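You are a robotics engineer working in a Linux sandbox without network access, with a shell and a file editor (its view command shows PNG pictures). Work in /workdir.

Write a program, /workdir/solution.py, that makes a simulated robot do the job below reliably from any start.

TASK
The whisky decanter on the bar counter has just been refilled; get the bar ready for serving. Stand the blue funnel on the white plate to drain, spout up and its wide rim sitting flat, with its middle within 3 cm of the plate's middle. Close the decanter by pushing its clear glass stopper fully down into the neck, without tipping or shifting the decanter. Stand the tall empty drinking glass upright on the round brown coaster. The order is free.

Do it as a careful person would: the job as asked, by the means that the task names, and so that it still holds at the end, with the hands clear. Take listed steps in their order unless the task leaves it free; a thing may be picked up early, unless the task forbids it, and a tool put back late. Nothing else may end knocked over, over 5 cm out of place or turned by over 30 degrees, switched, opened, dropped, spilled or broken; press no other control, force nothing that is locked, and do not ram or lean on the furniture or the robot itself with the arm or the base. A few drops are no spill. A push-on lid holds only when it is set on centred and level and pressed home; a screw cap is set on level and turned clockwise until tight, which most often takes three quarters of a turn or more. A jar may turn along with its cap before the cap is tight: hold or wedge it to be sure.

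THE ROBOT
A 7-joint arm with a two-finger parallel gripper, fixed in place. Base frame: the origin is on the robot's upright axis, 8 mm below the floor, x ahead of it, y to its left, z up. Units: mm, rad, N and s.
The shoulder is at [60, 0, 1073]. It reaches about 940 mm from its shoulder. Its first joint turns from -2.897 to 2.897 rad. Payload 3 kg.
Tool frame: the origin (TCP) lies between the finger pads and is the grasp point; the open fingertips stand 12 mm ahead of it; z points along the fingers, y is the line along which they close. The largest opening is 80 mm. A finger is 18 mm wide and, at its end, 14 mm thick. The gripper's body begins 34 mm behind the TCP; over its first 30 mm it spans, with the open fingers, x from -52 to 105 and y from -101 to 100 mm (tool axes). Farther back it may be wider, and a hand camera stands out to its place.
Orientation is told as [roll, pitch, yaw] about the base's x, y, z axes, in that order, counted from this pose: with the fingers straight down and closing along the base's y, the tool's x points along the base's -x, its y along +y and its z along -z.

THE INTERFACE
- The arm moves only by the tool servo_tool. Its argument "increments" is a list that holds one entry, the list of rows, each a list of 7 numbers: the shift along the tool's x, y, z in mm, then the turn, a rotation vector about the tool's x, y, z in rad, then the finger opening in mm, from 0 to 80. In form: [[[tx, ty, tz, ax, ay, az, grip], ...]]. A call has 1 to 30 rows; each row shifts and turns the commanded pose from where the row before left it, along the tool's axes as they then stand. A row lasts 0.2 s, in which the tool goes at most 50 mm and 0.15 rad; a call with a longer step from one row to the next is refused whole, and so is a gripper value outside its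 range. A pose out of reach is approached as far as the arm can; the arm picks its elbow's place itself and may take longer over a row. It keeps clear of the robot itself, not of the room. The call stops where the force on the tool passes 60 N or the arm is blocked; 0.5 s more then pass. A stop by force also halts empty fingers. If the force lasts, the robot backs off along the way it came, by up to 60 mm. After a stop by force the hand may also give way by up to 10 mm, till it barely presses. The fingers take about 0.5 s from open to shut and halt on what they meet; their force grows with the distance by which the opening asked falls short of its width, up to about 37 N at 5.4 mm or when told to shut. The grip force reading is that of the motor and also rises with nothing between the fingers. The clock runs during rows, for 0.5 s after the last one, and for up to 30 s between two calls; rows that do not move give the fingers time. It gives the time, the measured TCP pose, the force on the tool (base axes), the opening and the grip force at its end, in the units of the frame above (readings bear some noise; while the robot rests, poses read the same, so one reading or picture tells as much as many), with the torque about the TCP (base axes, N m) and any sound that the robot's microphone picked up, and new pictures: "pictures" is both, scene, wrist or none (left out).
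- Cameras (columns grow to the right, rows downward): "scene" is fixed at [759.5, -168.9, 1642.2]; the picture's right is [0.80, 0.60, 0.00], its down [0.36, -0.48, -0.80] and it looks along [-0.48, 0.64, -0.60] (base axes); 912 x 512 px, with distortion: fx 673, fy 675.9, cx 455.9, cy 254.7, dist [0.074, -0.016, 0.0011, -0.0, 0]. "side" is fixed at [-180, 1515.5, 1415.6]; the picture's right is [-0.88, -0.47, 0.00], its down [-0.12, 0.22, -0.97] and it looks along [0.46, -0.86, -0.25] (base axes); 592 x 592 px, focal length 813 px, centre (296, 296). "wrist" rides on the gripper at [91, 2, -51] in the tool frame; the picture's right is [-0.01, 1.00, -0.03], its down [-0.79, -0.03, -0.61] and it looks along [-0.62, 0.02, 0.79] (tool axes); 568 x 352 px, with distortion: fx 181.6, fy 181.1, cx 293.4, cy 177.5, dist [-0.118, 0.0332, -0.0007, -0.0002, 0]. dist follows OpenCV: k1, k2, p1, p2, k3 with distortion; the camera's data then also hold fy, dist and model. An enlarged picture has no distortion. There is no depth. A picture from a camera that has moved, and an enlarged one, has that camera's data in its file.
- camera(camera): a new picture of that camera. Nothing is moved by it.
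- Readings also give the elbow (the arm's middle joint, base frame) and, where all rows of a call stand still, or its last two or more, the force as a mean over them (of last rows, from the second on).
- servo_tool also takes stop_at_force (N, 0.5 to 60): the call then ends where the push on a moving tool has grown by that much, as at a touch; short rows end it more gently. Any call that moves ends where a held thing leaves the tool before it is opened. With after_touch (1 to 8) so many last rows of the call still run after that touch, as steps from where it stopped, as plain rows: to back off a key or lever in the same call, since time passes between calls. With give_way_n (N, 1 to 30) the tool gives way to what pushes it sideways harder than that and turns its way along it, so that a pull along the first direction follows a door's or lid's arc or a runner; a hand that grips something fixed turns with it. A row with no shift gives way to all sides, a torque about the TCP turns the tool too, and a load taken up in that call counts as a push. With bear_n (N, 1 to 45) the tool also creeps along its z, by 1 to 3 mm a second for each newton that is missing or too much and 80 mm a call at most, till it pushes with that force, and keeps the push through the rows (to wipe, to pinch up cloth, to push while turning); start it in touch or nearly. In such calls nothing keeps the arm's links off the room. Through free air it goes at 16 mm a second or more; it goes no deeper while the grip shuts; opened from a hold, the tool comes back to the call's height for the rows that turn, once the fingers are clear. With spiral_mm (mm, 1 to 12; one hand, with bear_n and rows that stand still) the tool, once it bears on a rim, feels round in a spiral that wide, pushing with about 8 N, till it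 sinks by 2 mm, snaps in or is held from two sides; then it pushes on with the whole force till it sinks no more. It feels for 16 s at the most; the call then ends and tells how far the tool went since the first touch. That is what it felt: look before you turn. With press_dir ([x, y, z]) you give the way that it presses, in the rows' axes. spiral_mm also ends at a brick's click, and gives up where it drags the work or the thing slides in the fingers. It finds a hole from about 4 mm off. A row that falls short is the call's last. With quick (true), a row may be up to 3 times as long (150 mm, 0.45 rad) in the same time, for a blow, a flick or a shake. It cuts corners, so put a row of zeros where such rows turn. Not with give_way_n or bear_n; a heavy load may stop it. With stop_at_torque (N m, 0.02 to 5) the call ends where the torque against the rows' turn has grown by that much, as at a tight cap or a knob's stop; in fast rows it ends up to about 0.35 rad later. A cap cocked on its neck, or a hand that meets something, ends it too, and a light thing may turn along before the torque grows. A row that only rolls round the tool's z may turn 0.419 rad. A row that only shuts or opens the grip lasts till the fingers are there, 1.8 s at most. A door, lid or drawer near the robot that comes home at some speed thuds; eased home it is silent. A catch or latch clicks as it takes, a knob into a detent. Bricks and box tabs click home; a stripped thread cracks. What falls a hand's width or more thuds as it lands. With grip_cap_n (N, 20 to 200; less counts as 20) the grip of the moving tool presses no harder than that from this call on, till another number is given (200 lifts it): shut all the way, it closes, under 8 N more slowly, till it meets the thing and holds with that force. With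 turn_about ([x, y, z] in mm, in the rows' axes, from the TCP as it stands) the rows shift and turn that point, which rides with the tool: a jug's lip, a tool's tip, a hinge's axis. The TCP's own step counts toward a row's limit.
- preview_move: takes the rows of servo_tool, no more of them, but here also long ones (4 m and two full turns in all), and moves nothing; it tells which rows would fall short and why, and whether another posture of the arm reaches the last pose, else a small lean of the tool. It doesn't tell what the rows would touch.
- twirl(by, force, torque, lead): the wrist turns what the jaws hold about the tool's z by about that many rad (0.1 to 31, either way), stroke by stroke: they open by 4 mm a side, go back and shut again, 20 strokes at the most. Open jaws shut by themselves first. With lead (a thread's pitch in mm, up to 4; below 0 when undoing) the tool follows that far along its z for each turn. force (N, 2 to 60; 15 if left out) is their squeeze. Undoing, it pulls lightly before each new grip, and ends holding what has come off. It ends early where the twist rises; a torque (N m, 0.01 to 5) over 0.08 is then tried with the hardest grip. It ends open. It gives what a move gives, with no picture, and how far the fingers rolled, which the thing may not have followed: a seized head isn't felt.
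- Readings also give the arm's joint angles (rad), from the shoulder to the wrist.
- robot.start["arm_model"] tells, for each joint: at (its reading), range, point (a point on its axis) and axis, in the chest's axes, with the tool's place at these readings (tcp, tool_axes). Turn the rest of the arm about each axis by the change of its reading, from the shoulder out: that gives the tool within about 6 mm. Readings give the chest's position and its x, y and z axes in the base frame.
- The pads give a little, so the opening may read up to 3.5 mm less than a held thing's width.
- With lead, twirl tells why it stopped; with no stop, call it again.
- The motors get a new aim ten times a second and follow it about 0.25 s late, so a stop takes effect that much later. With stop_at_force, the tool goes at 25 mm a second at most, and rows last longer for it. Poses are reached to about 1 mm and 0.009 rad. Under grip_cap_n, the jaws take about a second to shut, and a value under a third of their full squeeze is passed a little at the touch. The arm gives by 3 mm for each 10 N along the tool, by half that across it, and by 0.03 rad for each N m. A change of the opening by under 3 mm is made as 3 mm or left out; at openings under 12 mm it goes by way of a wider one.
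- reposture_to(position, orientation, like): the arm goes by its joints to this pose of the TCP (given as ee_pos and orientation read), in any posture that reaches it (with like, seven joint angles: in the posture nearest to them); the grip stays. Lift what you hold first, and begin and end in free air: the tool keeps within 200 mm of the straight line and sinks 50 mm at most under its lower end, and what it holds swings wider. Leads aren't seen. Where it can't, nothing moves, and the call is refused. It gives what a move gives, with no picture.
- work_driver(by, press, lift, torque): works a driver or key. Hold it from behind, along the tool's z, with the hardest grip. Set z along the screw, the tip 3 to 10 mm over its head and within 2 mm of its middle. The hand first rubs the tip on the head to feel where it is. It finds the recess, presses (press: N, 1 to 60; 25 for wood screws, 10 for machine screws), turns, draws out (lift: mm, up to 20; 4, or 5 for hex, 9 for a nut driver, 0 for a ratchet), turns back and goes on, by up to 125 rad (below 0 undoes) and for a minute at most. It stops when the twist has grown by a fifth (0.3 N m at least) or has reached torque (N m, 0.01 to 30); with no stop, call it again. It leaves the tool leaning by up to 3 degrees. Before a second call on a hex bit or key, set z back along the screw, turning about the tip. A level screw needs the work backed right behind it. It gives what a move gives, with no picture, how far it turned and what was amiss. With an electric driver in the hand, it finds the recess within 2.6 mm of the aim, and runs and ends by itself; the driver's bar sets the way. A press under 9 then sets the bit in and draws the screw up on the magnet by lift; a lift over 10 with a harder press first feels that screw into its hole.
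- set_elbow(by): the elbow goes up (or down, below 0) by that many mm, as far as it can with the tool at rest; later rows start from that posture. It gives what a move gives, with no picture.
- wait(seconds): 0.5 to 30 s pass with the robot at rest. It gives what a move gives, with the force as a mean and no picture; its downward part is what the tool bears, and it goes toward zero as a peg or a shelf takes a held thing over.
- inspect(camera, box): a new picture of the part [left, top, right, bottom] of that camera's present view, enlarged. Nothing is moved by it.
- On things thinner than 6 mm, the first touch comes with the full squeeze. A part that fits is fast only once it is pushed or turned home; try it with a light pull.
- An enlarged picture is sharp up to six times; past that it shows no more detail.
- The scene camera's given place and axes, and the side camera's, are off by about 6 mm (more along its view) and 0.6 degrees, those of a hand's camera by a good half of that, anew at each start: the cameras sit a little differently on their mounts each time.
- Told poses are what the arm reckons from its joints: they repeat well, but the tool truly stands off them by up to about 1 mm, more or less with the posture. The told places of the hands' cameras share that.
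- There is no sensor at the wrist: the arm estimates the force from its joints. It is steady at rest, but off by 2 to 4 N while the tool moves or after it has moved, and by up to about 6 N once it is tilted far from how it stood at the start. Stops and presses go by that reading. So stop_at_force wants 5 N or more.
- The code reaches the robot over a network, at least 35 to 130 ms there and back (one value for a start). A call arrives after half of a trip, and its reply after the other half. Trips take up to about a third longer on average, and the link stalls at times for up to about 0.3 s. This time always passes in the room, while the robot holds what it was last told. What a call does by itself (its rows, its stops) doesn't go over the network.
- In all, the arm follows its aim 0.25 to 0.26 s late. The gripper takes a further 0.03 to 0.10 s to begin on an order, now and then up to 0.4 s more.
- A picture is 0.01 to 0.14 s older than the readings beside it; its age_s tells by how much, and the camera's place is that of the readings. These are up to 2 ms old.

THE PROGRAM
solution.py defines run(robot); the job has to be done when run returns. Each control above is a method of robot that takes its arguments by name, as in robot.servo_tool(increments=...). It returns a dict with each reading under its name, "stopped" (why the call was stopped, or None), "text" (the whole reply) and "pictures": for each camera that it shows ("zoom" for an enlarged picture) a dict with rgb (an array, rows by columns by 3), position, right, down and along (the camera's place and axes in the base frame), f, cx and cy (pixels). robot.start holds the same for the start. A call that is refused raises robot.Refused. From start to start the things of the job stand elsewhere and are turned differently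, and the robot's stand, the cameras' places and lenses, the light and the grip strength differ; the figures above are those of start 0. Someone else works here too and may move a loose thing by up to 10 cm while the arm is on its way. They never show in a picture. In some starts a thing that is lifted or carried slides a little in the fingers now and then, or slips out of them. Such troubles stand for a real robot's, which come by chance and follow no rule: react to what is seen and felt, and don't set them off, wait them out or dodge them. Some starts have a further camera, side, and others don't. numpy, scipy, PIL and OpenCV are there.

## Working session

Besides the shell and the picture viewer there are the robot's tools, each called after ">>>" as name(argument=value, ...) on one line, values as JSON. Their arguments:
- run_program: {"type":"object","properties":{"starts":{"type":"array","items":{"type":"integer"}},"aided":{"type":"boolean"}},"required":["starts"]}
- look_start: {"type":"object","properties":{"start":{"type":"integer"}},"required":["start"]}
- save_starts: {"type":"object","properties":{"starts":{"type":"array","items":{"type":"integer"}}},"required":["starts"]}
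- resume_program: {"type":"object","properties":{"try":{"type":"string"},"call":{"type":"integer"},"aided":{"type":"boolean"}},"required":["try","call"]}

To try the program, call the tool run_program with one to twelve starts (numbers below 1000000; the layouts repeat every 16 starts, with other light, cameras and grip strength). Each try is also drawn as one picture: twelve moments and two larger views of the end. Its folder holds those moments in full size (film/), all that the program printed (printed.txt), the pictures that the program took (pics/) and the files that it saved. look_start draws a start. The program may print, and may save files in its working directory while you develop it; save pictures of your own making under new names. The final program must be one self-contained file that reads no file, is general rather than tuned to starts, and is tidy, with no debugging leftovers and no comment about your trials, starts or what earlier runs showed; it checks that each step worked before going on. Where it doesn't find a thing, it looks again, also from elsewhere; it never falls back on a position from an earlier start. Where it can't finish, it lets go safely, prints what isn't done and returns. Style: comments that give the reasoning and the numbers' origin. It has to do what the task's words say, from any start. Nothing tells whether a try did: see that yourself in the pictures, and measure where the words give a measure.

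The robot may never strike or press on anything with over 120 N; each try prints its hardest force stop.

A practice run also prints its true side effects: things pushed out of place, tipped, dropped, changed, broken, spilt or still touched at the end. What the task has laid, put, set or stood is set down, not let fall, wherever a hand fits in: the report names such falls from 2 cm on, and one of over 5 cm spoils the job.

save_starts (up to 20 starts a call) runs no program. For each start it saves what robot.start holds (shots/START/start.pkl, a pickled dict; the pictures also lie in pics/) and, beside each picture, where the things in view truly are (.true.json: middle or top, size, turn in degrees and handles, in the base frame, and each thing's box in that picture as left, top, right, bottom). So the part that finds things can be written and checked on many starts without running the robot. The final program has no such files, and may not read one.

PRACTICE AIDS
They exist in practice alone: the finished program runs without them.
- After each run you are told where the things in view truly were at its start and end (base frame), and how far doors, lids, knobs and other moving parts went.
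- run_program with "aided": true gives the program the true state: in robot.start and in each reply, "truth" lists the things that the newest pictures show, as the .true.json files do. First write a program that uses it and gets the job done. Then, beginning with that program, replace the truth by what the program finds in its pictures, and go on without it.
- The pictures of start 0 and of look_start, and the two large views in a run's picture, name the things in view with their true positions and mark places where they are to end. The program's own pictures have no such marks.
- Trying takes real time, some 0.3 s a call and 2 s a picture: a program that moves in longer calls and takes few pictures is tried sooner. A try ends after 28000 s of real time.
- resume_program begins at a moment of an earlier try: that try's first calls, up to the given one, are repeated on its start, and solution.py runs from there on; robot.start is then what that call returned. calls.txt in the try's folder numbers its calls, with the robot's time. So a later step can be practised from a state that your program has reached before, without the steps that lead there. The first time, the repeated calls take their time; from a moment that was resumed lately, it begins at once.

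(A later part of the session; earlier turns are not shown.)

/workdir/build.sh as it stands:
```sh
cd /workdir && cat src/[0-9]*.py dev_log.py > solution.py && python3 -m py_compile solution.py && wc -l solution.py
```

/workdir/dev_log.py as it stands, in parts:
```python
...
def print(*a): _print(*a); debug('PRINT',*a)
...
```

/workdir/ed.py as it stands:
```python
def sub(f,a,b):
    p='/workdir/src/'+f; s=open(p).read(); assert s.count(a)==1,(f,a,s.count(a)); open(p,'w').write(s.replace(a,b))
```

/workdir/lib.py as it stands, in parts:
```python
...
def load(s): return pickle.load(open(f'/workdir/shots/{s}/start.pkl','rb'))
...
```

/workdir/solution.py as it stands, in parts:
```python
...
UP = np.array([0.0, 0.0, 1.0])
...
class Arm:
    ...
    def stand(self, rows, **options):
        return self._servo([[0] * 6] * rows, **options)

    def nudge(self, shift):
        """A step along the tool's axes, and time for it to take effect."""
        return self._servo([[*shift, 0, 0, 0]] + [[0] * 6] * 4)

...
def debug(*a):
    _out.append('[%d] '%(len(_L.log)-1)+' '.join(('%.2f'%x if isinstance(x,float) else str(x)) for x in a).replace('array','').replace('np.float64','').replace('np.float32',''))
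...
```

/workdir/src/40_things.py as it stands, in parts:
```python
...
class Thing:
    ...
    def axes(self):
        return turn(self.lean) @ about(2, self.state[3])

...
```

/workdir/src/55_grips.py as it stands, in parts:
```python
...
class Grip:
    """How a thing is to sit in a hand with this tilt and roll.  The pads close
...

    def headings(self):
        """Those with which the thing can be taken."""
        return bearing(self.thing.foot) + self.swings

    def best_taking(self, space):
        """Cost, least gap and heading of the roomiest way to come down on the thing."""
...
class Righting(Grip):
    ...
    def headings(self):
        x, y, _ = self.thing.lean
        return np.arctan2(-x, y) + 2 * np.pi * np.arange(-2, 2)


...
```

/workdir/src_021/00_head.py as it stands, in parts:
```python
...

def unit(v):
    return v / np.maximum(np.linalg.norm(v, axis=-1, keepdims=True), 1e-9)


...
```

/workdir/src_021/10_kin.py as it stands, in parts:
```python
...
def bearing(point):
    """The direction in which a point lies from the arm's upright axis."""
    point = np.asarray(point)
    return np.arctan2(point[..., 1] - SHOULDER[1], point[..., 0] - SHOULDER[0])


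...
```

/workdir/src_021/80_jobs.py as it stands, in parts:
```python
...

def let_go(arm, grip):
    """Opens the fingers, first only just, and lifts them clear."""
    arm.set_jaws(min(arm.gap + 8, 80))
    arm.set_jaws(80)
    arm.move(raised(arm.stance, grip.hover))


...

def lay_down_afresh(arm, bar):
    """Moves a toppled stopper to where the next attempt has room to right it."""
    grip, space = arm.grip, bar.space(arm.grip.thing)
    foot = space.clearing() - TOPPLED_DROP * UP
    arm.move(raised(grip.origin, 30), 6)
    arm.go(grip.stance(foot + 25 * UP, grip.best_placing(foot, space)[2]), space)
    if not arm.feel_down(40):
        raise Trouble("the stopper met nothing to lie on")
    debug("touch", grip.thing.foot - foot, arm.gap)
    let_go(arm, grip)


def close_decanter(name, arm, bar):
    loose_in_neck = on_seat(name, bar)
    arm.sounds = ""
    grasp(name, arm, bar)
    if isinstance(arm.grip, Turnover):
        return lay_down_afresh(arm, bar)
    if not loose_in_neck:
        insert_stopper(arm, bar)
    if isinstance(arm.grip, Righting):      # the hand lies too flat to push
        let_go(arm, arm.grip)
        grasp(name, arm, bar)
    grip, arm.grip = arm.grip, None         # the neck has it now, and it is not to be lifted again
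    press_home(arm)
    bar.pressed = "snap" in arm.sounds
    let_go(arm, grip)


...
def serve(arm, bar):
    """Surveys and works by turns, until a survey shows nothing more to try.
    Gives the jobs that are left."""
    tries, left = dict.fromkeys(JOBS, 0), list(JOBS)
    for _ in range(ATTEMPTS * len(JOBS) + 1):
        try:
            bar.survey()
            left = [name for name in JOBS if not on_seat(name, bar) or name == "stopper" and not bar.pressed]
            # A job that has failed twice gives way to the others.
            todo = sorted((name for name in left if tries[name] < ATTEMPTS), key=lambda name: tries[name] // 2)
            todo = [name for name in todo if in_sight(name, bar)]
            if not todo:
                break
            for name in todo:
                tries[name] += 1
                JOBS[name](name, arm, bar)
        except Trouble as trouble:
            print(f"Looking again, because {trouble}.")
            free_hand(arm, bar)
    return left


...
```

View /workdir/runs/022_start73/film.png

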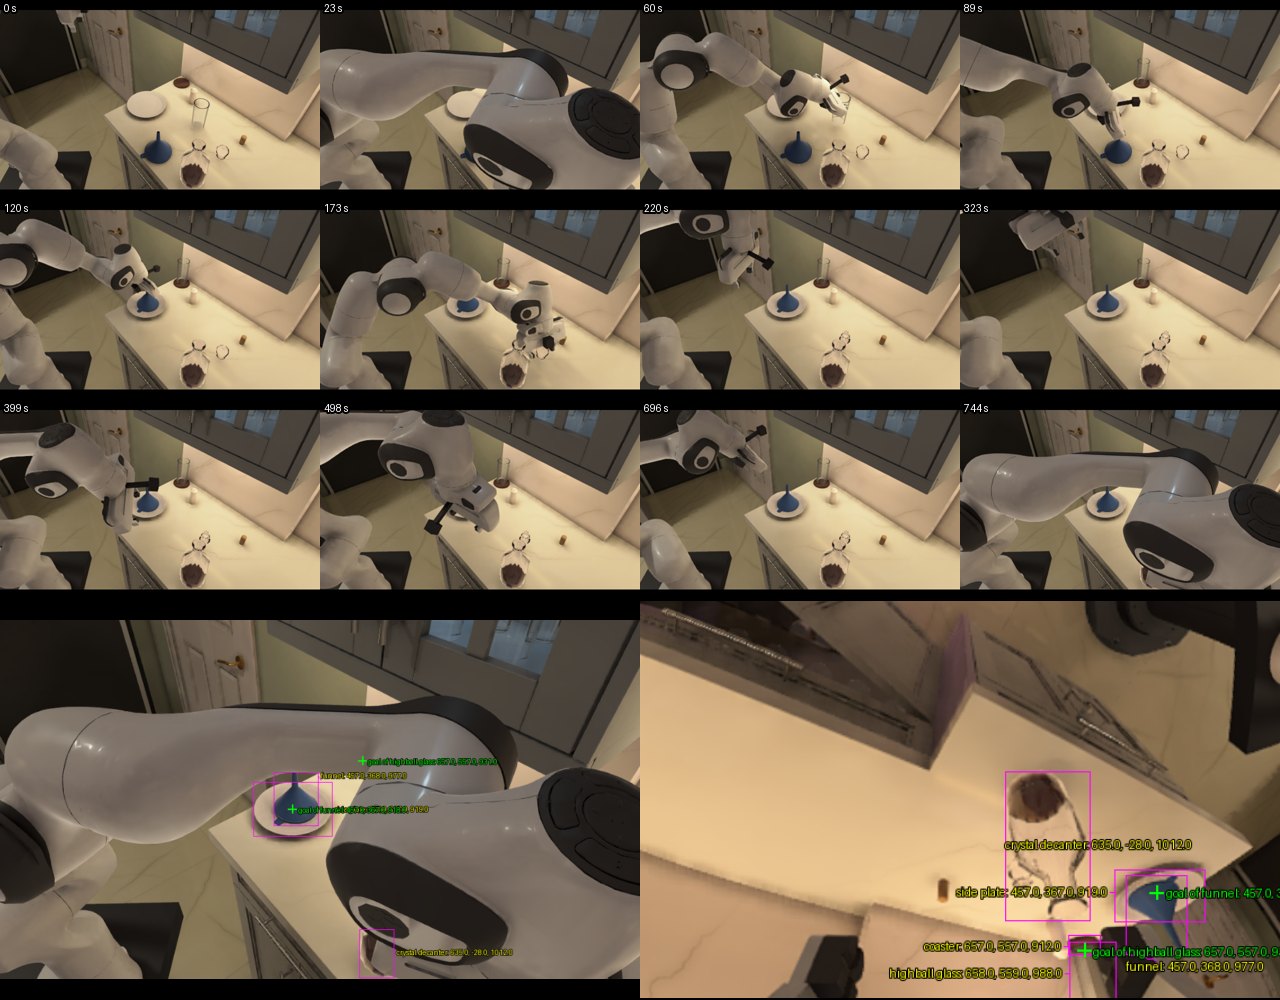

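```bash
cd /workdir && cat > /tmp/e.py <<'EOF'
from ed import sub
sub('55_grips.py','''    def headings(self):
        return super().headings() + np.pi + self.swings[0]
''','''    def headings(self):
        if self.thing.axes[2, 2] < -0.95:       # on its head it is the same from all sides
            return bearing(self.thing.foot) + Grip.swings
        return super().headings() + np.pi + self.swings[0]
''')
sub('00_head.py','''def unit(v):''','''# Pictures that show too little leave a fit without data; that counts as trouble too.
MISHAPS = (Trouble, ValueError, cv2.error)


def unit(v):''')
sub('80_jobs.py','''        except Trouble as trouble:
            print(f"Looking again''','''        except MISHAPS as trouble:
            print(f"Looking again''')
sub('80_jobs.py','''    except Trouble as trouble:
        print(f"Giving up''','''    except MISHAPS as trouble:
        print(f"Giving up''')
EOF
python3 -c "exec(open('/tmp/e.py').read())" && sh build.sh; grep -n "wait" runs/022_start73/calls.txt | head; sed -n 98,104p runs/022_start73/calls.txt | cut -c1-150
```

```text
1738 solution.py
101:101 191.6 s wait
98 184.0 s servo_tool
99 185.4 s servo_tool
100 188.0 s servo_tool
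101 191.6 s wait
102 195.0 s reposture_to
103 198.8 s reposture_to
104 198.9 s inspect
```

>>> resume_program(try="022_start73", call=103, aided=true)

```text
start 73: the program ran to its end; ended at 511 s after 178 calls; force stops 0; side effects: none; picture: runs/023_start73/film.png
truly, at the start (base frame, mm): funnel middle [501.0, 88.0, 971.0], turned -162.0 degrees; side plate middle [457.0, 367.0, 919.0], turned 137.0 degrees; crystal decanter middle [635.0, -28.0, 1012.0], turned -170.0 degrees; highball glass middle [698.0, 228.0, 981.0], turned -176.0 degrees; coaster middle [657.0, 557.0, 912.0], turned 17.0 degrees
truly, at the end (base frame, mm): funnel middle [457.0, 368.0, 977.0], turned -130.0 degrees; side plate middle [457.0, 367.0, 919.0], turned 137.0 degrees; crystal decanter middle [635.0, -28.0, 1012.0], turned -170.0 degrees; highball glass middle [658.0, 559.0, 988.0], turned -148.0 degrees; coaster middle [657.0, 557.0, 912.0], turned 17.0 degrees; decanter stopper middle [635.0, -28.0, 1132.0], turned 163.0 degrees; whisky tumbler middle [788.0, 181.0, 1446.0], turned -49.0 degrees
truly, parts that move: left bar cabinet drawer slides from 0 (shut) to 408 (open) mm: 0 at the start, 0 to 0 on the way, 0 at the end
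The bar is ready.
```

```bash
cd /workdir && for f in runs/0{1[2-9],2[0-3]}*/debug.txt; do grep "press" $f | tail -1 | awk '{print $3, ($0 ~ /snap/) ? "snap" : "NOSNAP"}'; done | sort | uniq -c; grep -l "stopper" runs/0{1[2-9],2[0-3]}*/debug.txt | wc -l; grep -h "heard" runs/0{1[2-9],2[0-3]}*/debug.txt | sed 's/.*heard://' | sort | uniq -c | sort -rn | head -20
```

```text
     18 15 snap
     20 25 snap
      7 35 snap
     12 45 snap
96
    515  None
     63  snap
      5  pop
      1  crash
```

```bash
cd /workdir && grep -l "pop" runs/0{1[2-9],2[0-3]}*/debug.txt; for f in $(grep -l "pop" runs/0{1[6-9],2[0-3]}*/debug.txt); do echo $f; grep -B4 -A3 "heard: pop" $f | cut -c1-130; done; cat > dev_deaf.py <<'EOF'

# ---- practice only: no side camera, and deaf to the first snap
_run2=run
def run(robot):
    robot.start['pictures'].pop('side',None)
    return _run2(robot)
_press=press_home;_n=[0]
def press_home(arm):
    _n[0]+=1
    if _n[0]>1: return _press(arm)
    s=arm._servo
    def deaf(*a,**k):
        r=s(*a,**k); arm.sounds=''; return r
    arm.sounds=''; arm._servo=deaf
    try: _press(arm)
    finally: del arm._servo
EOF
sh build.sh; cat dev_deaf.py >> solution.py
```

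```text
runs/014_start85/debug.txt
runs/016_start104/debug.txt
runs/016_start111/debug.txt
runs/019_start117/debug.txt
runs/021_start72/debug.txt
runs/016_start104/debug.txt
[83] press 25 [ 389.4  294.  1150.9] [-0.6 -3.4 24.4] 47.60 
[84] press 35 [ 389.4  293.8 1150.7] [-1.6 -2.3 34. ] 47.60 
[85]   ! None | heard: snap
[85] press 45 [ 389.6  294.  1146.2] [-0.6 -2.3 41.5] 47.40 snap
[86]   ! None | heard: pop
[111] coaster [217. 439.   0.] 0.91
[111] plate [ 83. 111.   0.] 0.74
[111] funnel [ 89. 121.   5.] 0.78 0.99
runs/016_start111/debug.txt
[83] press 25 [ 443.5  -81.6 1151. ] [-1.3  0.6 24.4] 47.60 
[84] press 35 [ 443.6  -81.8 1150.8] [-0.7  1.9 34. ] 47.60 
[85]   ! None | heard: snap
[85] press 45 [ 443.8  -81.8 1148.2] [-1.   0.7 43. ] 47.50 snap
[86]   ! None | heard: pop
[112] coaster [111. 315.   0.] 0.89
[112] plate [154. 123.   0.] 0.67
[112] funnel [163. 133.   5.] 0.87 1.08
runs/019_start117/debug.txt
[78] touch [-0.6  0.3  0.7] 47.70
[79] press 15 [ 501.6  148.1 1153.5] [-0.5 -0.3 13.1] 47.70 
[80]   ! None | heard: snap
[80] press 25 [ 501.5  148.  1152.5] [ 0.7 -1.6 22. ] 47.70 snap
[81]   ! None | heard: pop
[82]   ! None | heard: snap
[106] coaster [ 55. 373.   0.] 0.83
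[106] plate [159.  85.   0.] 0.73
runs/021_start72/debug.txt
[230] close stopper 0.66 [0. 1. 0.]
[234] gap 48.00 [ 1.6 -0.1  1.1]
[235]   ! None | heard: snap
[235] press 15 [ 389.5  295.3 1148.9] [ 0.1 -1.1 14.8] 48.00 snap
[236]   ! None | heard: pop
[261] coaster [215. 439.   0.] 0.91
[261] plate [ 82. 112.   0.] 0.79
[261] funnel [ 88. 122.   5.] 0.91 1.17
1738 solution.py
```

```bash
cd /workdir && cat > t40.py <<'EOF'
import sys,pickle,numpy as np
np.set_printoptions(precision=1,suppress=True,linewidth=200)
for d in sys.argv[1:]:
    L=pickle.load(open('runs/'+d+'/log.pkl','rb'));print('==',d)
    idx=[i for i,(n,kw,r) in enumerate(L) if 'bear_n' in kw]
    for i in range(idx[0]-1,idx[-1]+5):
        n,kw,r=L[i]
        if 'ee_pos' not in r or min(abs(i-k) for k in idx)>4: continue
        T=[t for t in r.get('truth') or [] if t['name']=='decanter stopper']
        print(i,n[:5],{k:v for k,v in kw.items() if k in('bear_n','stop_at_force')},'t',r['t'],np.array(r['ee_pos']),'F',np.array(r['force']),'gap',r['finger_gap'],r.get('heard'),T[0]['centre'] if T else '')
        if r.get('heard')=='pop': print('    ',r['text'][:600].replace('\n',' | '))
EOF
python3 t40.py 016_start104 016_start111 019_start117 021_start72 014_start85 019_start118; grep -n "def press_home" -A22 src_016/80_jobs.py
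```

```text
== 016_start104
81 servo {'stop_at_force': 6} t 166.7 [ 389.1  293.4 1151.2] F [ 1.6 -1.6 -0.6] gap 47.6 None 
82 servo {'bear_n': 15} t 168.9 [ 389.4  293.7 1151. ] F [ 1.2 -2.3 14.5] gap 47.6 None 
83 servo {'bear_n': 25} t 171.2 [ 389.4  294.  1150.9] F [-0.6 -3.4 24.4] gap 47.6 None 
84 servo {'bear_n': 35} t 173.4 [ 389.4  293.8 1150.7] F [-1.6 -2.3 34. ] gap 47.6 None 
85 servo {'bear_n': 45} t 175.6 [ 389.6  294.  1146.2] F [-0.6 -2.3 41.5] gap 47.4 snap 
86 servo {'bear_n': 3} t 177.8 [ 389.   293.6 1145.2] F [ 2.4 -0.6  2.9] gap 47.4 pop 
     t: 177.8 | ee_pos: [389.0, 293.6, 1145.2] | orientation: [0.0, -0.054, 0.653] | force: [2.4, -0.6, 2.9] | mean force: [2.33, -0.2, 7.64] | moment: [0.09, 0.11, 0.13] | finger_gap: 47.4 | gripper_force: 34.2 | joint angles: [0.848, -0.405, -0.103, 2.309, -0.051, 1.182, 0.117] | elbow: [33.9, -42.0, 1396.1] | joints allow a turn about the tool's z of: [2.094, -4.538] | chest position: [-0.1, 0.0, 1073.0] | chest axes: [[1.0, 0.0, 0.0], [0.0, 1.0, 0.0], [0.0, 0.0, 1.0]] | heard: pop
87 servo {} t 179.2 [ 389.   293.5 1144.3] F [ 0.7 -1.6  0.4] gap 55.4 None 
88 servo {} t 180.7 [ 389.   293.5 1144.3] F [ 0.7 -1.6  0.4] gap 80.0 None 
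89 servo {} t 183.3 [ 389.2  292.7 1206.4] F [ 1.6 -1.2 -0.9] gap 80.0 None 
90 repos {} t 186.5 [ 402.5  158.2 1276.2] F [ 2.1 -0.8 -0.1] gap 80.0 None 
== 016_start111
81 servo {'stop_at_force': 6} t 165.5 [ 442.8  -81.7 1151.3] F [ 1.4 -0.2  2.3] gap 47.6 None 
82 servo {'bear_n': 15} t 167.6 [ 443.2  -81.7 1151.1] F [ 0.5  0.2 14. ] gap 47.6 None 
83 servo {'bear_n': 25} t 169.8 [ 443.5  -81.6 1151. ] F [-1.3  0.6 24.4] gap 47.6 None 
84 servo {'bear_n': 35} t 171.9 [ 443.6  -81.8 1150.8] F [-0.7  1.9 34. ] gap 47.6 None 
85 servo {'bear_n': 45} t 174.1 [ 443.8  -81.8 1148.2] F [-1.   0.7 43. ] gap 47.5 snap 
86 servo {'bear_n': 3} t 176.2 [ 442.8  -81.5 1147.3] F [-0.1 -1.1  1. ] gap 47.5 pop 
     t: 176.2 | ee_pos: [442.8, -81.5, 1147.3] | orientation: [0.0, -0.002, -0.215] | force: [-0.1, -1.1, 1.0] | mean force: [0.26, -0.87, 7.01] | moment: [0.12, 0.14, -0.18] | finger_gap: 47.5 | gripper_force: 28.8 | joint angles: [-0.129, -0.531, -0.068, 2.396, -0.035, 1.274, 0.038] | elbow: [-28.8, 6.0, 1387.0] | joints allow a turn about the tool's z of: [3.142, -4.712] | chest position: [-0.0, -0.1, 1072.9] | chest axes: [[1.0, 0.0, 0.0], [0.0, 1.0, 0.0], [0.0, 0.0, 1.0]] | heard: pop
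87 servo {} t 177.5 [ 442.8  -81.5 1147.3] F [-0.4 -0.9  1.6] gap 55.5 None 
88 servo {} t 178.8 [ 442.8  -81.5 1147.3] F [-0.3 -1.   1.7] gap 80.0 None 
89 servo {} t 181.4 [ 442.6  -81.4 1209. ] F [ 0.1 -0.3  0. ] gap 80.0 None 
90 repos {} t 185.0 [ 373.5 -190.1 1261. ] F [1.3 0.3 0.3] gap 80.0 None 
== 019_start117
78 servo {'stop_at_force': 6} t 167.1 [ 501.4  148.  1153.6] F [-0.2  0.   4.1] gap 47.7 None 
79 servo {'bear_n': 15} t 169.3 [ 501.6  148.1 1153.5] F [-0.5 -0.3 13.1] gap 47.7 None 
80 servo {'bear_n': 25} t 171.5 [ 501.5  148.  1152.5] F [ 0.7 -1.6 22. ] gap 47.7 snap 
81 servo {'bear_n': 3} t 173.7 [ 501.   148.1 1152.9] F [0.6 0.  1.3] gap 47.7 pop 
     t: 173.7 | ee_pos: [501.0, 148.1, 1152.9] | orientation: [-0.004, -0.049, 0.246] | force: [0.6, 0.0, 1.3] | mean force: [1.04, -0.43, 3.48] | moment: [-0.24, 0.12, -0.21] | finger_gap: 47.7 | gripper_force: 42.7 | joint angles: [0.41, -0.326, -0.075, 2.22, -0.035, 1.201, 0.105] | elbow: [41.0, -15.2, 1399.0] | joints allow a turn about the tool's z of: [2.094, -4.538] | chest position: [0.0, 0.1, 1073.0] | chest axes: [[1.0, 0.0, 0.0], [0.0, 1.0, 0.0], [0.0, 0.0, 1.0]] | heard: pop
82 servo {} t 175.2 [ 501.   148.1 1152.9] F [0.4 0.  2.9] gap 55.7 snap 
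83 servo {} t 176.6 [ 501.   148.1 1152.9] F [0.5 0.1 3. ] gap 79.6 None 
84 servo {} t 179.2 [ 500.9  147.8 1214.4] F [0.2 0.2 2.9] gap 79.6 None 
85 repos {} t 182.8 [ 545.8   28.2 1277.1] F [0.6 0.6 1.8] gap 79.6 None 
== 021_start72
234 servo {} t 423.7 [ 388.6  294.7 1150. ] F [ 1.6 -0.1  1.1] gap 48.0 None [388.0, 295.0, 1140.0]
235 servo {'bear_n': 15} t 425.9 [ 389.5  295.3 1148.9] F [ 0.1 -1.1 14.8] gap 48.0 snap [389.0, 295.0, 1139.0]
236 servo {'bear_n': 3} t 428.0 [ 389.3  295.  1148.6] F [ 1.2 -0.2  0.9] gap 47.7 pop [389.0, 295.0, 1139.0]
     t: 428.0 | ee_pos: [389.3, 295.0, 1148.6] | orientation: [-0.005, -0.049, 0.571] | force: [1.2, -0.2, 0.9] | mean force: [1.42, -0.03, 3.92] | moment: [0.01, 0.1, 0.09] | finger_gap: 47.7 | gripper_force: 67.1 | joint angles: [0.682, -0.396, 0.047, 2.293, 0.005, 1.196, 0.154] | elbow: [22.0, -26.0, 1396.0] | joints allow a turn about the tool's z of: [2.269, -4.712] | chest position: [0.0, 0.0, 1073.0] | chest axes: [[1.0, 0.0, 0.0], [0.0, 1.0, 0.0], [0.0, 0.0, 1.0]] | heard: pop
237 servo {} t 429.5 [ 389.3  294.9 1148.6] F [ 1.3 -0.2  0.8] gap 55.7 None [389.0, 295.0, 1139.0]
238 servo {} t 430.9 [ 389.3  295.  1148.6] F [ 1.3 -0.2  0.9] gap 79.7 None [389.0, 295.0, 1139.0]
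239 servo {} t 433.4 [ 388.4  295.6 1210.1] F [-0.1  1.1 -1.3] gap 79.7 None [389.0, 295.0, 1139.0]
240 repos {} t 436.8 [ 404.8  152.5 1270.2] F [0.  1.6 0.3] gap 79.7 None [389.0, 295.0, 1139.0]
== 014_start85
98 servo {} t 195.3 [ 501.2  147.3 1155.5] F [1.5 0.  1.3] gap 47.6 None [501.0, 147.0, 1143.0]
99 servo {'bear_n': 15} t 197.5 [ 501.6  147.3 1155.2] F [ 0.6 -0.7 14.9] gap 47.6 None [502.0, 147.0, 1142.0]
100 servo {'bear_n': 25} t 199.8 [ 501.1  147.  1154. ] F [-1.  -1.6 25.2] gap 47.6 snap [501.0, 147.0, 1141.0]
101 servo {'bear_n': 3} t 202.0 [ 500.7  146.9 1153.4] F [ 0.5 -1.1  3.7] gap 47.6 pop [501.0, 146.0, 1141.0]
     t: 202.0 | ee_pos: [500.7, 146.9, 1153.4] | orientation: [-0.007, -0.004, 0.724] | force: [0.5, -1.1, 3.7] | mean force: [0.71, -1.07, 4.86] | moment: [0.26, -0.05, 0.16] | finger_gap: 47.6 | gripper_force: 29.6 | joint angles: [0.272, -0.302, 0.045, 2.185, 0.009, 1.253, -0.41] | elbow: [44.1, -1.2, 1399.1] | joints allow a turn about the tool's z of: [2.618, -3.316] | chest position: [0.1, 0.0, 1073.1] | chest axes: [[1.0, 0.0, 0.0], [0.0, 1.0, 0.0], [0.0, 0.0, 1.0]] | heard: pop
102 servo {} t 203.4 [ 500.9  146.9 1152.2] F [ 1.  -2.1  1.2] gap 55.7 None [501.0, 147.0, 1141.0]
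103 servo {} t 204.8 [ 500.9  146.9 1152.2] F [ 1.  -2.2  1.1] gap 79.8 None [501.0, 147.0, 1141.0]
104 servo {} t 207.5 [ 500.7  146.8 1214.3] F [ 1.9 -0.8  0.2] gap 79.8 None [501.0, 147.0, 1141.0]
105 repos {} t 210.8 [ 556.3   12.2 1273. ] F [-0.1  0.8  1.7] gap 79.8 None [501.0, 147.0, 1141.0]
== 019_start118
78 servo {'stop_at_force': 6} t 171.9 [ 429.4  267.2 1157.7] F [-0.5 -0.5  0.9] gap 47.9 None 
79 servo {'bear_n': 15} t 174.2 [ 429.6  267.4 1157.5] F [-0.9 -1.  14. ] gap 47.9 None 
80 servo {'bear_n': 25} t 176.5 [ 429.6  267.1 1157.4] F [-0.6 -0.6 23.4] gap 47.9 None 
81 servo {'bear_n': 35} t 178.8 [ 429.3  267.4 1157.3] F [-1.  -1.  33.3] gap 47.9 None 
82 servo {'bear_n': 45} t 181.0 [ 429.4  267.5 1156.3] F [-3.  -1.9 42.9] gap 47.9 snap 
83 servo {'bear_n': 3} t 183.3 [ 429.1  267.2 1156.3] F [-0.5 -0.9  0.3] gap 47.9 None 
84 servo {} t 184.7 [ 429.2  267.2 1155.1] F [ 0.1 -0.4 -0.5] gap 56.0 None 
85 servo {} t 186.2 [ 429.2  267.1 1155.1] F [ 0.3 -0.4 -0.4] gap 80.1 None 
86 servo {} t 188.8 [ 429.2  267.6 1217.3] F [ 0.8 -1.  -0.3] gap 80.1 None 
87 repos {} t 192.3 [ 422.9  116.1 1267.1] F [ 0.1  0.  -0.4] gap 80.1 None 
122:def press_home(arm):
123-    """Pushes down in stages until the stopper snaps in, so no harder than it needs."""
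124-    way = -UP @ arm.axes        # plumb, however the hand leans, or the decanter would tip
125-    for force in (15, 25, 35, 45):
126-        if "snap" not in arm.sounds:
127-            arm.stand(8, bear_n=force, press_dir=way.tolist())
128-            debug("press", force, arm.tcp, arm.force, arm.gap, arm.sounds)
129-    if "snap" not in arm.sounds:
130-        # A fit takes up to 42 N and the force reading may be 6 N off; 2.5 mm add 8 N.
131-        arm.nudge(2.5 * way)
132-        debug("press", "more", arm.tcp, arm.force, arm.gap, arm.sounds)
133-    arm.stand(8, bear_n=3, press_dir=way.tolist())
134-
135-
136-def close_decanter(name, arm, bar):
137-    loose_in_neck, toppled = on_seat(name, bar), bar.things[name].lean[0] > 0
138-    arm.sounds = ""
139-    grasp(name, arm, bar)
140-    if not loose_in_neck:
141-        insert_stopper(arm, bar)
142-    if toppled:                 # the hand lies too flat to push
143-        let_go(arm, arm.grip)
144-        grasp(name, arm, bar)
```

```bash
cd /workdir && cat > /tmp/e.py <<'EOF'
from ed import sub
import re
s=open('src/80_jobs.py').read()
a=s.index('def press_home');b=s.index('def lay_down_afresh')
s=s[:a]+'''def holds_fast(arm):
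    """A push fit snaps as it takes, and pops if it lets go again."""
    return arm.sounds.rfind("snap") > arm.sounds.rfind("pop")


def press_home(arm):
    """Pushes down in stages until the stopper snaps in, so no harder than it needs."""
    way = -UP @ arm.axes        # plumb, however the hand leans, or the decanter would tip
    for force in (15, 25, 35, 45):
        arm.stand(8, bear_n=force, press_dir=way.tolist())
        debug("press", force, arm.tcp, arm.force, arm.gap, arm.sounds)
        if holds_fast(arm):
            break
    else:
        # A fit takes up to 42 N and the force reading may be 6 N off; 2.5 mm add 8 N.
        arm.nudge(2.5 * way)
        debug("press", "more", arm.tcp, arm.force, arm.gap, arm.sounds)
    # A pull of 1 N may undo the fit, so the fingers are to open while they still push.
    # The arm gives 0.3 mm for each N; easing off by less than that can't overshoot.
    for _ in range(3):
        if arm.force[2] > 17:
            arm.nudge(-0.25 * (arm.force[2] - 11) * way)
            debug("ease", arm.tcp, arm.force, arm.gap, arm.sounds)


'''+s[b:]
s=s.replace('''    bar.pressed = "snap" in arm.sounds
    let_go(arm, grip)
''','''    let_go(arm, grip)
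    bar.pressed = holds_fast(arm)
''')
open('src/80_jobs.py','w').write(s)
EOF
python3 -c "exec(open('/tmp/e.py').read())" && sh build.sh; cat dev_deaf.py >> solution.py
```

```text
1749 solution.py
```

>>> run_program(starts=[104,111,117,72], aided=true)

```text
start 104: the program ran to its end; ended at 558 s after 299 calls; force stops 0; side effects: none; picture: runs/024_start104/film.png
truly, at the start (base frame, mm): funnel middle [246.0, 412.0, 979.0], turned 141.0 degrees; side plate middle [69.0, 667.0, 926.0], turned -48.0 degrees; crystal decanter middle [389.0, 294.0, 1020.0], turned -180.0 degrees; highball glass middle [407.0, 609.0, 989.0], turned 143.0 degrees; coaster middle [393.0, 815.0, 920.0], turned 69.0 degrees; whisky tumbler middle [397.0, 669.0, 1453.0], turned -49.0 degrees; whisky tumbler middle [482.0, 587.0, 1453.0], turned -41.0 degrees
truly, at the end (base frame, mm): funnel middle [69.0, 666.0, 985.0], turned -162.0 degrees; side plate middle [69.0, 667.0, 926.0], turned -48.0 degrees; crystal decanter middle [389.0, 295.0, 1020.0], turned -180.0 degrees; highball glass middle [393.0, 816.0, 996.0], turned 145.0 degrees; coaster middle [393.0, 815.0, 920.0], turned 69.0 degrees; decanter stopper middle [389.0, 295.0, 1140.0], turned -13.0 degrees; whisky tumbler middle [482.0, 587.0, 1453.0], turned -41.0 degrees
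truly, parts that move: left bar cabinet drawer slides from 0 (shut) to 408 (open) mm: 0 at the start, 0 to 0 on the way, 0 at the end
Not done: the stopper is not in its place at the decanter.

start 111: the program ran to its end; ended at 643 s after 342 calls; force stops 0; side effects: none; picture: runs/024_start111/film.png
truly, at the start (base frame, mm): funnel middle [465.0, 120.0, 975.0], turned 68.0 degrees; side plate middle [509.0, 359.0, 923.0], turned -179.0 degrees; crystal decanter middle [444.0, -81.0, 1016.0], turned -137.0 degrees; highball glass middle [683.0, 162.0, 985.0], turned 125.0 degrees; coaster middle [703.0, 416.0, 916.0], turned -32.0 degrees; decanter stopper middle [641.0, 0.0, 951.0], turned -88.0 degrees
truly, at the end (base frame, mm): funnel middle [511.0, 359.0, 982.0], turned 118.0 degrees; side plate middle [509.0, 359.0, 923.0], turned -179.0 degrees; crystal decanter middle [448.0, -87.0, 1016.0], turned -137.0 degrees; highball glass middle [702.0, 416.0, 992.0], turned 133.0 degrees; coaster middle [703.0, 416.0, 916.0], turned -32.0 degrees; decanter stopper middle [447.0, -87.0, 1137.0], turned -111.0 degrees
truly, parts that move: left bar cabinet drawer slides from 0 (shut) to 408 (open) mm: 0 at the start, 0 to 0 on the way, 0 at the end
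Looking again, because the glass slipped out of the fingers.
Looking again, because the arm fell short: None.
Not done: the stopper is not in its place at the decanter.

start 117: the program ran to its end; ended at 477 s after 242 calls; force stops 0; side effects: none; picture: runs/024_start117/film.png
truly, at the start (base frame, mm): funnel middle [429.0, 331.0, 981.0], turned 174.0 degrees; side plate middle [227.0, 430.0, 928.0], turned 41.0 degrees; crystal decanter middle [501.0, 148.0, 1022.0], turned -23.0 degrees; highball glass middle [496.0, 490.0, 991.0], turned 166.0 degrees; coaster middle [326.0, 725.0, 922.0], turned 79.0 degrees
truly, at the end (base frame, mm): funnel middle [228.0, 431.0, 987.0], turned -163.0 degrees; side plate middle [227.0, 430.0, 928.0], turned 41.0 degrees; crystal decanter middle [502.0, 149.0, 1022.0], turned -23.0 degrees; highball glass middle [326.0, 725.0, 998.0], turned -176.0 degrees; coaster middle [326.0, 725.0, 922.0], turned 79.0 degrees; decanter stopper middle [502.0, 149.0, 1141.0], turned -41.0 degrees; whisky tumbler middle [602.0, 454.0, 1455.0], turned -36.0 degrees
truly, parts that move: left bar cabinet drawer slides from 0 (shut) to 408 (open) mm: 0 at the start, 0 to 0 on the way, 0 at the end; middle bar cabinet drawer slides from 0 (shut) to 334 (open) mm: 0 at the start, 0 to 0 on the way, 0 at the end
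Looking again, because the stopper slipped out of the fingers.
Looking again, because the stopper slipped out of the fingers.
Looking again, because the stopper slipped out of the fingers.
Looking again, because the arm fell short: None.
The bar is ready.

start 72: the program ran to its end; ended at 495 s after 272 calls; force stops 0; side effects: none; picture: runs/024_start72/film.png
truly, at the start (base frame, mm): funnel middle [246.0, 412.0, 979.0], turned 141.0 degrees; side plate middle [69.0, 667.0, 926.0], turned -48.0 degrees; crystal decanter middle [389.0, 294.0, 1020.0], turned -180.0 degrees; highball glass middle [407.0, 610.0, 989.0], turned 143.0 degrees; coaster middle [393.0, 815.0, 920.0], turned 69.0 degrees
truly, at the end (base frame, mm): funnel middle [68.0, 668.0, 985.0], turned -162.0 degrees; side plate middle [69.0, 667.0, 926.0], turned -48.0 degrees; crystal decanter middle [390.0, 298.0, 1020.0], turned -179.0 degrees; highball glass middle [391.0, 815.0, 996.0], turned 150.0 degrees; coaster middle [393.0, 815.0, 920.0], turned 69.0 degrees; decanter stopper middle [390.0, 298.0, 1139.0], turned -15.0 degrees
truly, parts that move: left bar cabinet drawer slides from 0 (shut) to 408 (open) mm: 0 at the start, 0 to 0 on the way, 0 at the end
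Looking again, because the arm fell short: None.
Not done: the stopper is not in its place at the decanter.
```

```bash
cd /workdir && sed -i '/r\[.text.\]/d' t40.py && python3 t40.py 024_start104 | head -32; python3 t40.py 024_start111 | head -24; grep -B6 "fell short" runs/024_start{111,72,117}/debug.txt | cut -c1-140
```

```text
== 024_start104
80 servo {'stop_at_force': 6} t 170.1 [ 389.   292.5 1151.9] F [ 0.7 -0.8  0.5] gap 47.8 None [389.0, 293.0, 1140.0]
81 servo {'bear_n': 15} t 172.3 [ 389.1  292.8 1151.6] F [-0.8 -1.8 15.4] gap 47.8 None [389.0, 294.0, 1140.0]
82 servo {'bear_n': 25} t 174.5 [ 388.9  293.  1151.5] F [ 0.4 -2.1 24.9] gap 47.8 None [389.0, 294.0, 1140.0]
83 servo {'bear_n': 35} t 176.7 [ 388.9  293.2 1151.3] F [-0.6 -3.4 34.5] gap 47.8 None [389.0, 294.0, 1140.0]
84 servo {'bear_n': 45} t 178.9 [ 388.8  293.2 1148.4] F [-2.  -1.7 42.5] gap 47.8 snap [389.0, 294.0, 1139.0]
85 servo {} t 180.6 [ 388.9  293.3 1145.6] F [-2.5 -2.4 42.3] gap 47.8 None [389.0, 294.0, 1139.0]
86 servo {} t 182.2 [ 388.9  293.3 1145.4] F [-1.4 -1.5 27.6] gap 47.8 None [389.0, 294.0, 1139.0]
87 servo {} t 183.8 [ 388.9  293.3 1145.4] F [ 0.5  0.2 19.4] gap 47.8 None [389.0, 294.0, 1139.0]
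88 servo {} t 185.4 [ 388.9  293.3 1145.4] F [ 0.8  0.4 15.9] gap 47.8 None [389.0, 294.0, 1139.0]
116 servo {} t 232.8 [ 388.9  293.5 1200.3] F [ 1.9 -0.3  1.3] gap 79.8 None [389.0, 294.0, 1139.0]
117 servo {'stop_at_force': 11} t 237.0 [ 388.8  294.1 1150.5] F [ 0.3 -2.1  0.9] gap 79.8 None [389.0, 294.0, 1139.0]
118 servo {} t 238.4 [ 388.8  294.1 1150.5] F [ 0.3 -2.   0.9] gap 52.9 None [389.0, 294.0, 1139.0]
119 servo {} t 239.9 [ 388.8  294.1 1150. ] F [-0.1 -1.9  0.9] gap 47.6 pop [389.0, 294.0, 1139.0]
120 servo {'bear_n': 15} t 242.1 [ 389.   294.2 1150. ] F [-1.8 -3.7 13.7] gap 47.6 None [389.0, 294.0, 1139.0]
121 servo {'bear_n': 25} t 244.3 [ 389.1  294.1 1149.8] F [-4.6 -3.3 27.2] gap 47.6 None [389.0, 294.0, 1139.0]
122 servo {'bear_n': 35} t 246.5 [ 389.1  294.1 1149.7] F [ 0.  -0.6 34.6] gap 47.6 snap [389.0, 294.0, 1139.0]
123 servo {} t 248.2 [ 389.   294.1 1150.1] F [-3.  -2.4 23.6] gap 47.6 None [389.0, 294.0, 1139.0]
124 servo {} t 249.8 [ 389.   294.1 1150.1] F [-2.3 -1.9 17.7] gap 47.6 None [389.0, 294.0, 1139.0]
125 servo {} t 251.4 [ 389.   294.  1150.1] F [-2.4 -1.8 16. ] gap 47.6 None [389.0, 294.0, 1139.0]
126 servo {} t 253.2 [ 389.   294.1 1149.6] F [ 0.9 -3.1 -0.4] gap 55.4 pop [389.0, 294.0, 1139.0]
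153 servo {} t 298.8 [ 388.3  292.9 1199.3] F [ 1.8 -2.2  2.1] gap 80.0 None [389.0, 294.0, 1139.0]
154 servo {'stop_at_force': 11} t 302.8 [ 388.7  293.5 1150. ] F [ 2.3 -1.9  0.2] gap 80.0 None [389.0, 294.0, 1139.0]
155 servo {} t 304.2 [ 388.6  293.5 1150. ] F [ 2.2 -1.9  0.2] gap 52.9 None [389.0, 294.0, 1139.0]
156 servo {} t 305.6 [ 388.6  293.5 1149.9] F [ 2.1 -1.9  0.5] gap 47.6 None [389.0, 294.0, 1139.0]
157 servo {'bear_n': 15} t 307.9 [ 388.8  293.7 1149.9] F [-0.2 -3.6 16.6] gap 47.6 None [389.0, 294.0, 1139.0]
158 servo {'bear_n': 25} t 310.1 [ 388.9  293.8 1149.9] F [-1.1 -4.4 26.1] gap 47.6 None [389.0, 294.0, 1139.0]
159 servo {'bear_n': 35} t 312.3 [ 388.9  293.8 1149.8] F [ 1.8 -3.1 35.5] gap 47.6 snap [389.0, 294.0, 1139.0]
160 servo {} t 313.9 [ 389.   293.8 1149.7] F [ 2.9 -2.1 25.1] gap 47.6 pop [389.0, 294.0, 1139.0]
161 servo {} t 315.6 [ 388.9  293.8 1149.7] F [ 0.7 -2.9 19.4] gap 47.6 None [389.0, 294.0, 1139.0]
162 servo {} t 317.2 [ 388.9  293.8 1149.7] F [ 0.8 -2.4 13.6] gap 47.6 None [389.0, 294.0, 1139.0]
163 servo {} t 319.0 [ 388.8  293.9 1149.7] F [ 2.8 -0.1  0.9] gap 55.7 None [389.0, 294.0, 1139.0]
== 024_start111
112 servo {'stop_at_force': 6} t 228.5 [ 443.9  -80.7 1150.9] F [0.2 0.5 1.9] gap 47.6 None [445.0, -81.0, 1137.0]
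113 servo {'bear_n': 15} t 230.6 [ 444.   -80.7 1150.8] F [-1.1  0.8 14.1] gap 47.6 None [445.0, -81.0, 1137.0]
114 servo {'bear_n': 25} t 232.8 [ 444.2  -80.8 1150.7] F [-2.6  1.3 24.2] gap 47.6 None [445.0, -81.0, 1137.0]
115 servo {'bear_n': 35} t 234.9 [ 444.3  -81.3 1150.1] F [-2.2  2.9 35.5] gap 47.6 None [445.0, -81.0, 1137.0]
116 servo {'bear_n': 45} t 237.1 [ 444.4  -81.6 1147.6] F [-2.5  0.5 42.5] gap 47.5 snap [445.0, -81.0, 1136.0]
117 servo {} t 238.7 [ 444.6  -81.4 1145.4] F [-2.7  0.4 43.8] gap 47.4 None [445.0, -81.0, 1136.0]
118 servo {} t 240.2 [ 444.6  -81.4 1145.2] F [-0.4 -0.1 27.9] gap 47.4 None [445.0, -81.0, 1136.0]
119 servo {} t 241.8 [ 444.6  -81.4 1145.2] F [ 1.  -0.4 19.5] gap 47.4 None [445.0, -81.0, 1136.0]
120 servo {} t 243.5 [ 444.5  -81.3 1145.2] F [ 1.6 -0.6 13.2] gap 47.4 None [445.0, -81.0, 1136.0]
149 servo {} t 294.7 [ 443.8  -82.3 1198.1] F [ 1.  -0.7  1.3] gap 80.0 None [445.0, -81.0, 1136.0]
150 servo {'stop_at_force': 11} t 298.6 [ 443.9  -82.4 1148.5] F [ 0.  -0.9  1.4] gap 80.0 None [445.0, -81.0, 1136.0]
151 servo {} t 300.0 [ 443.9  -82.4 1148.5] F [ 0.  -0.7  1.4] gap 53.0 None [445.0, -81.0, 1136.0]
152 servo {} t 301.3 [ 444.   -82.2 1148.4] F [ 0.3 -0.1  1.4] gap 47.9 None [444.0, -82.0, 1136.0]
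153 servo {'bear_n': 15} t 303.5 [ 444.1  -82.2 1148.4] F [ 1.2  1.3 16. ] gap 47.9 None [445.0, -82.0, 1136.0]
154 servo {'bear_n': 25} t 305.7 [ 444.4  -82.3 1148.3] F [-0.9  2.1 26.3] gap 47.9 None [445.0, -82.0, 1136.0]
155 servo {'bear_n': 35} t 307.8 [ 444.9  -82.8 1148.3] F [-1.  -0.4 34.2] gap 47.9 None [445.0, -83.0, 1136.0]
156 servo {'bear_n': 45} t 310.0 [ 445.1  -82.8 1146.4] F [-2.4  0.5 43.4] gap 47.9 None [445.0, -83.0, 1136.0]
157 servo {} t 311.5 [ 445.2  -82.9 1144.5] F [-2.5  0.2 44.9] gap 47.7 None [445.0, -83.0, 1136.0]
158 servo {} t 313.1 [ 445.2  -82.9 1144.1] F [ 0.  -0.1 28.1] gap 47.7 None [445.0, -83.0, 1136.0]
159 servo {} t 314.6 [ 445.2  -82.9 1144. ] F [ 1.8 -0.7 17.7] gap 47.7 None [445.0, -83.0, 1136.0]
160 servo {} t 316.2 [ 445.2  -82.9 1144. ] F [ 2.  -0.7 15.8] gap 47.7 None [445.0, -83.0, 1136.0]
189 servo {} t 366.7 [ 444.   -83.5 1197.2] F [ 0.1  0.1 -0.6] gap 79.8 None [445.0, -83.0, 1135.0]
190 servo {'stop_at_force': 11} t 370.7 [ 443.9  -83.7 1148. ] F [0.6 0.8 1. ] gap 79.8 None [445.0, -83.0, 1135.0]
runs/024_start111/debug.txt-[273]   ! None | heard: snap
runs/024_start111/debug.txt-[273] press 45 [ 446.8  -86.  1146.2] [-2.6  0.2 44.1] 47.70 snap
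runs/024_start111/debug.txt-[274]   ! None | heard: pop
runs/024_start111/debug.txt-[274] ease [ 447.1  -86.1 1146.1] [-1.1 -0.4 28.2] 47.70 snappop
runs/024_start111/debug.txt-[275] ease [ 447.1  -86.1 1146.2] [-0.2 -0.5 17.8] 47.70 snappop
runs/024_start111/debug.txt-[276] ease [ 447.   -86.  1146.2] [ 0.2 -0.7 15.8] 47.70 snappop
runs/024_start111/debug.txt:[279] PRINT Looking again, because the arm fell short: None.
--
runs/024_start72/debug.txt-[144] head stopper 0.05 0 23.87 -0.16 Grip -1.60
runs/024_start72/debug.txt-[147] close stopper 0.64 [ 0.5 -0.5  0. ]
runs/024_start72/debug.txt-[151] gap 47.40 [0.2 0.4 1.3]
runs/024_start72/debug.txt-[152]   ! None | heard: snap
runs/024_start72/debug.txt-[152] press 15 [ 389.2  295.6 1150.2] [-1.2 -0.8 16.5] 47.40 snap
runs/024_start72/debug.txt-[153]   ! None | heard: pop
runs/024_start72/debug.txt:[155] PRINT Looking again, because the arm fell short: None.
--
runs/024_start117/debug.txt-[179] press 35 [ 501.8  148.8 1152.5] [-2.5 -2.1 33.8] 47.70 
runs/024_start117/debug.txt-[180] press 45 [ 501.8  148.8 1152.4] [-3.6 -2.5 43.2] 47.50 
runs/024_start117/debug.txt-[181] press more [ 501.9  148.8 1152.4] [-1.5 -3.  46.7] 47.50 
runs/024_start117/debug.txt-[182] ease [ 501.9  148.8 1152.4] [ 0.3 -2.4 29.4] 47.50 
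runs/024_start117/debug.txt-[183] ease [ 501.9  148.8 1152.4] [ 1.2 -2.1 21.6] 47.50 
runs/024_start117/debug.txt-[184] ease [ 501.9  148.8 1152.3] [ 2.1 -1.7 15.6] 47.50 
runs/024_start117/debug.txt:[187] PRINT Looking again, because the arm fell short: None.
```

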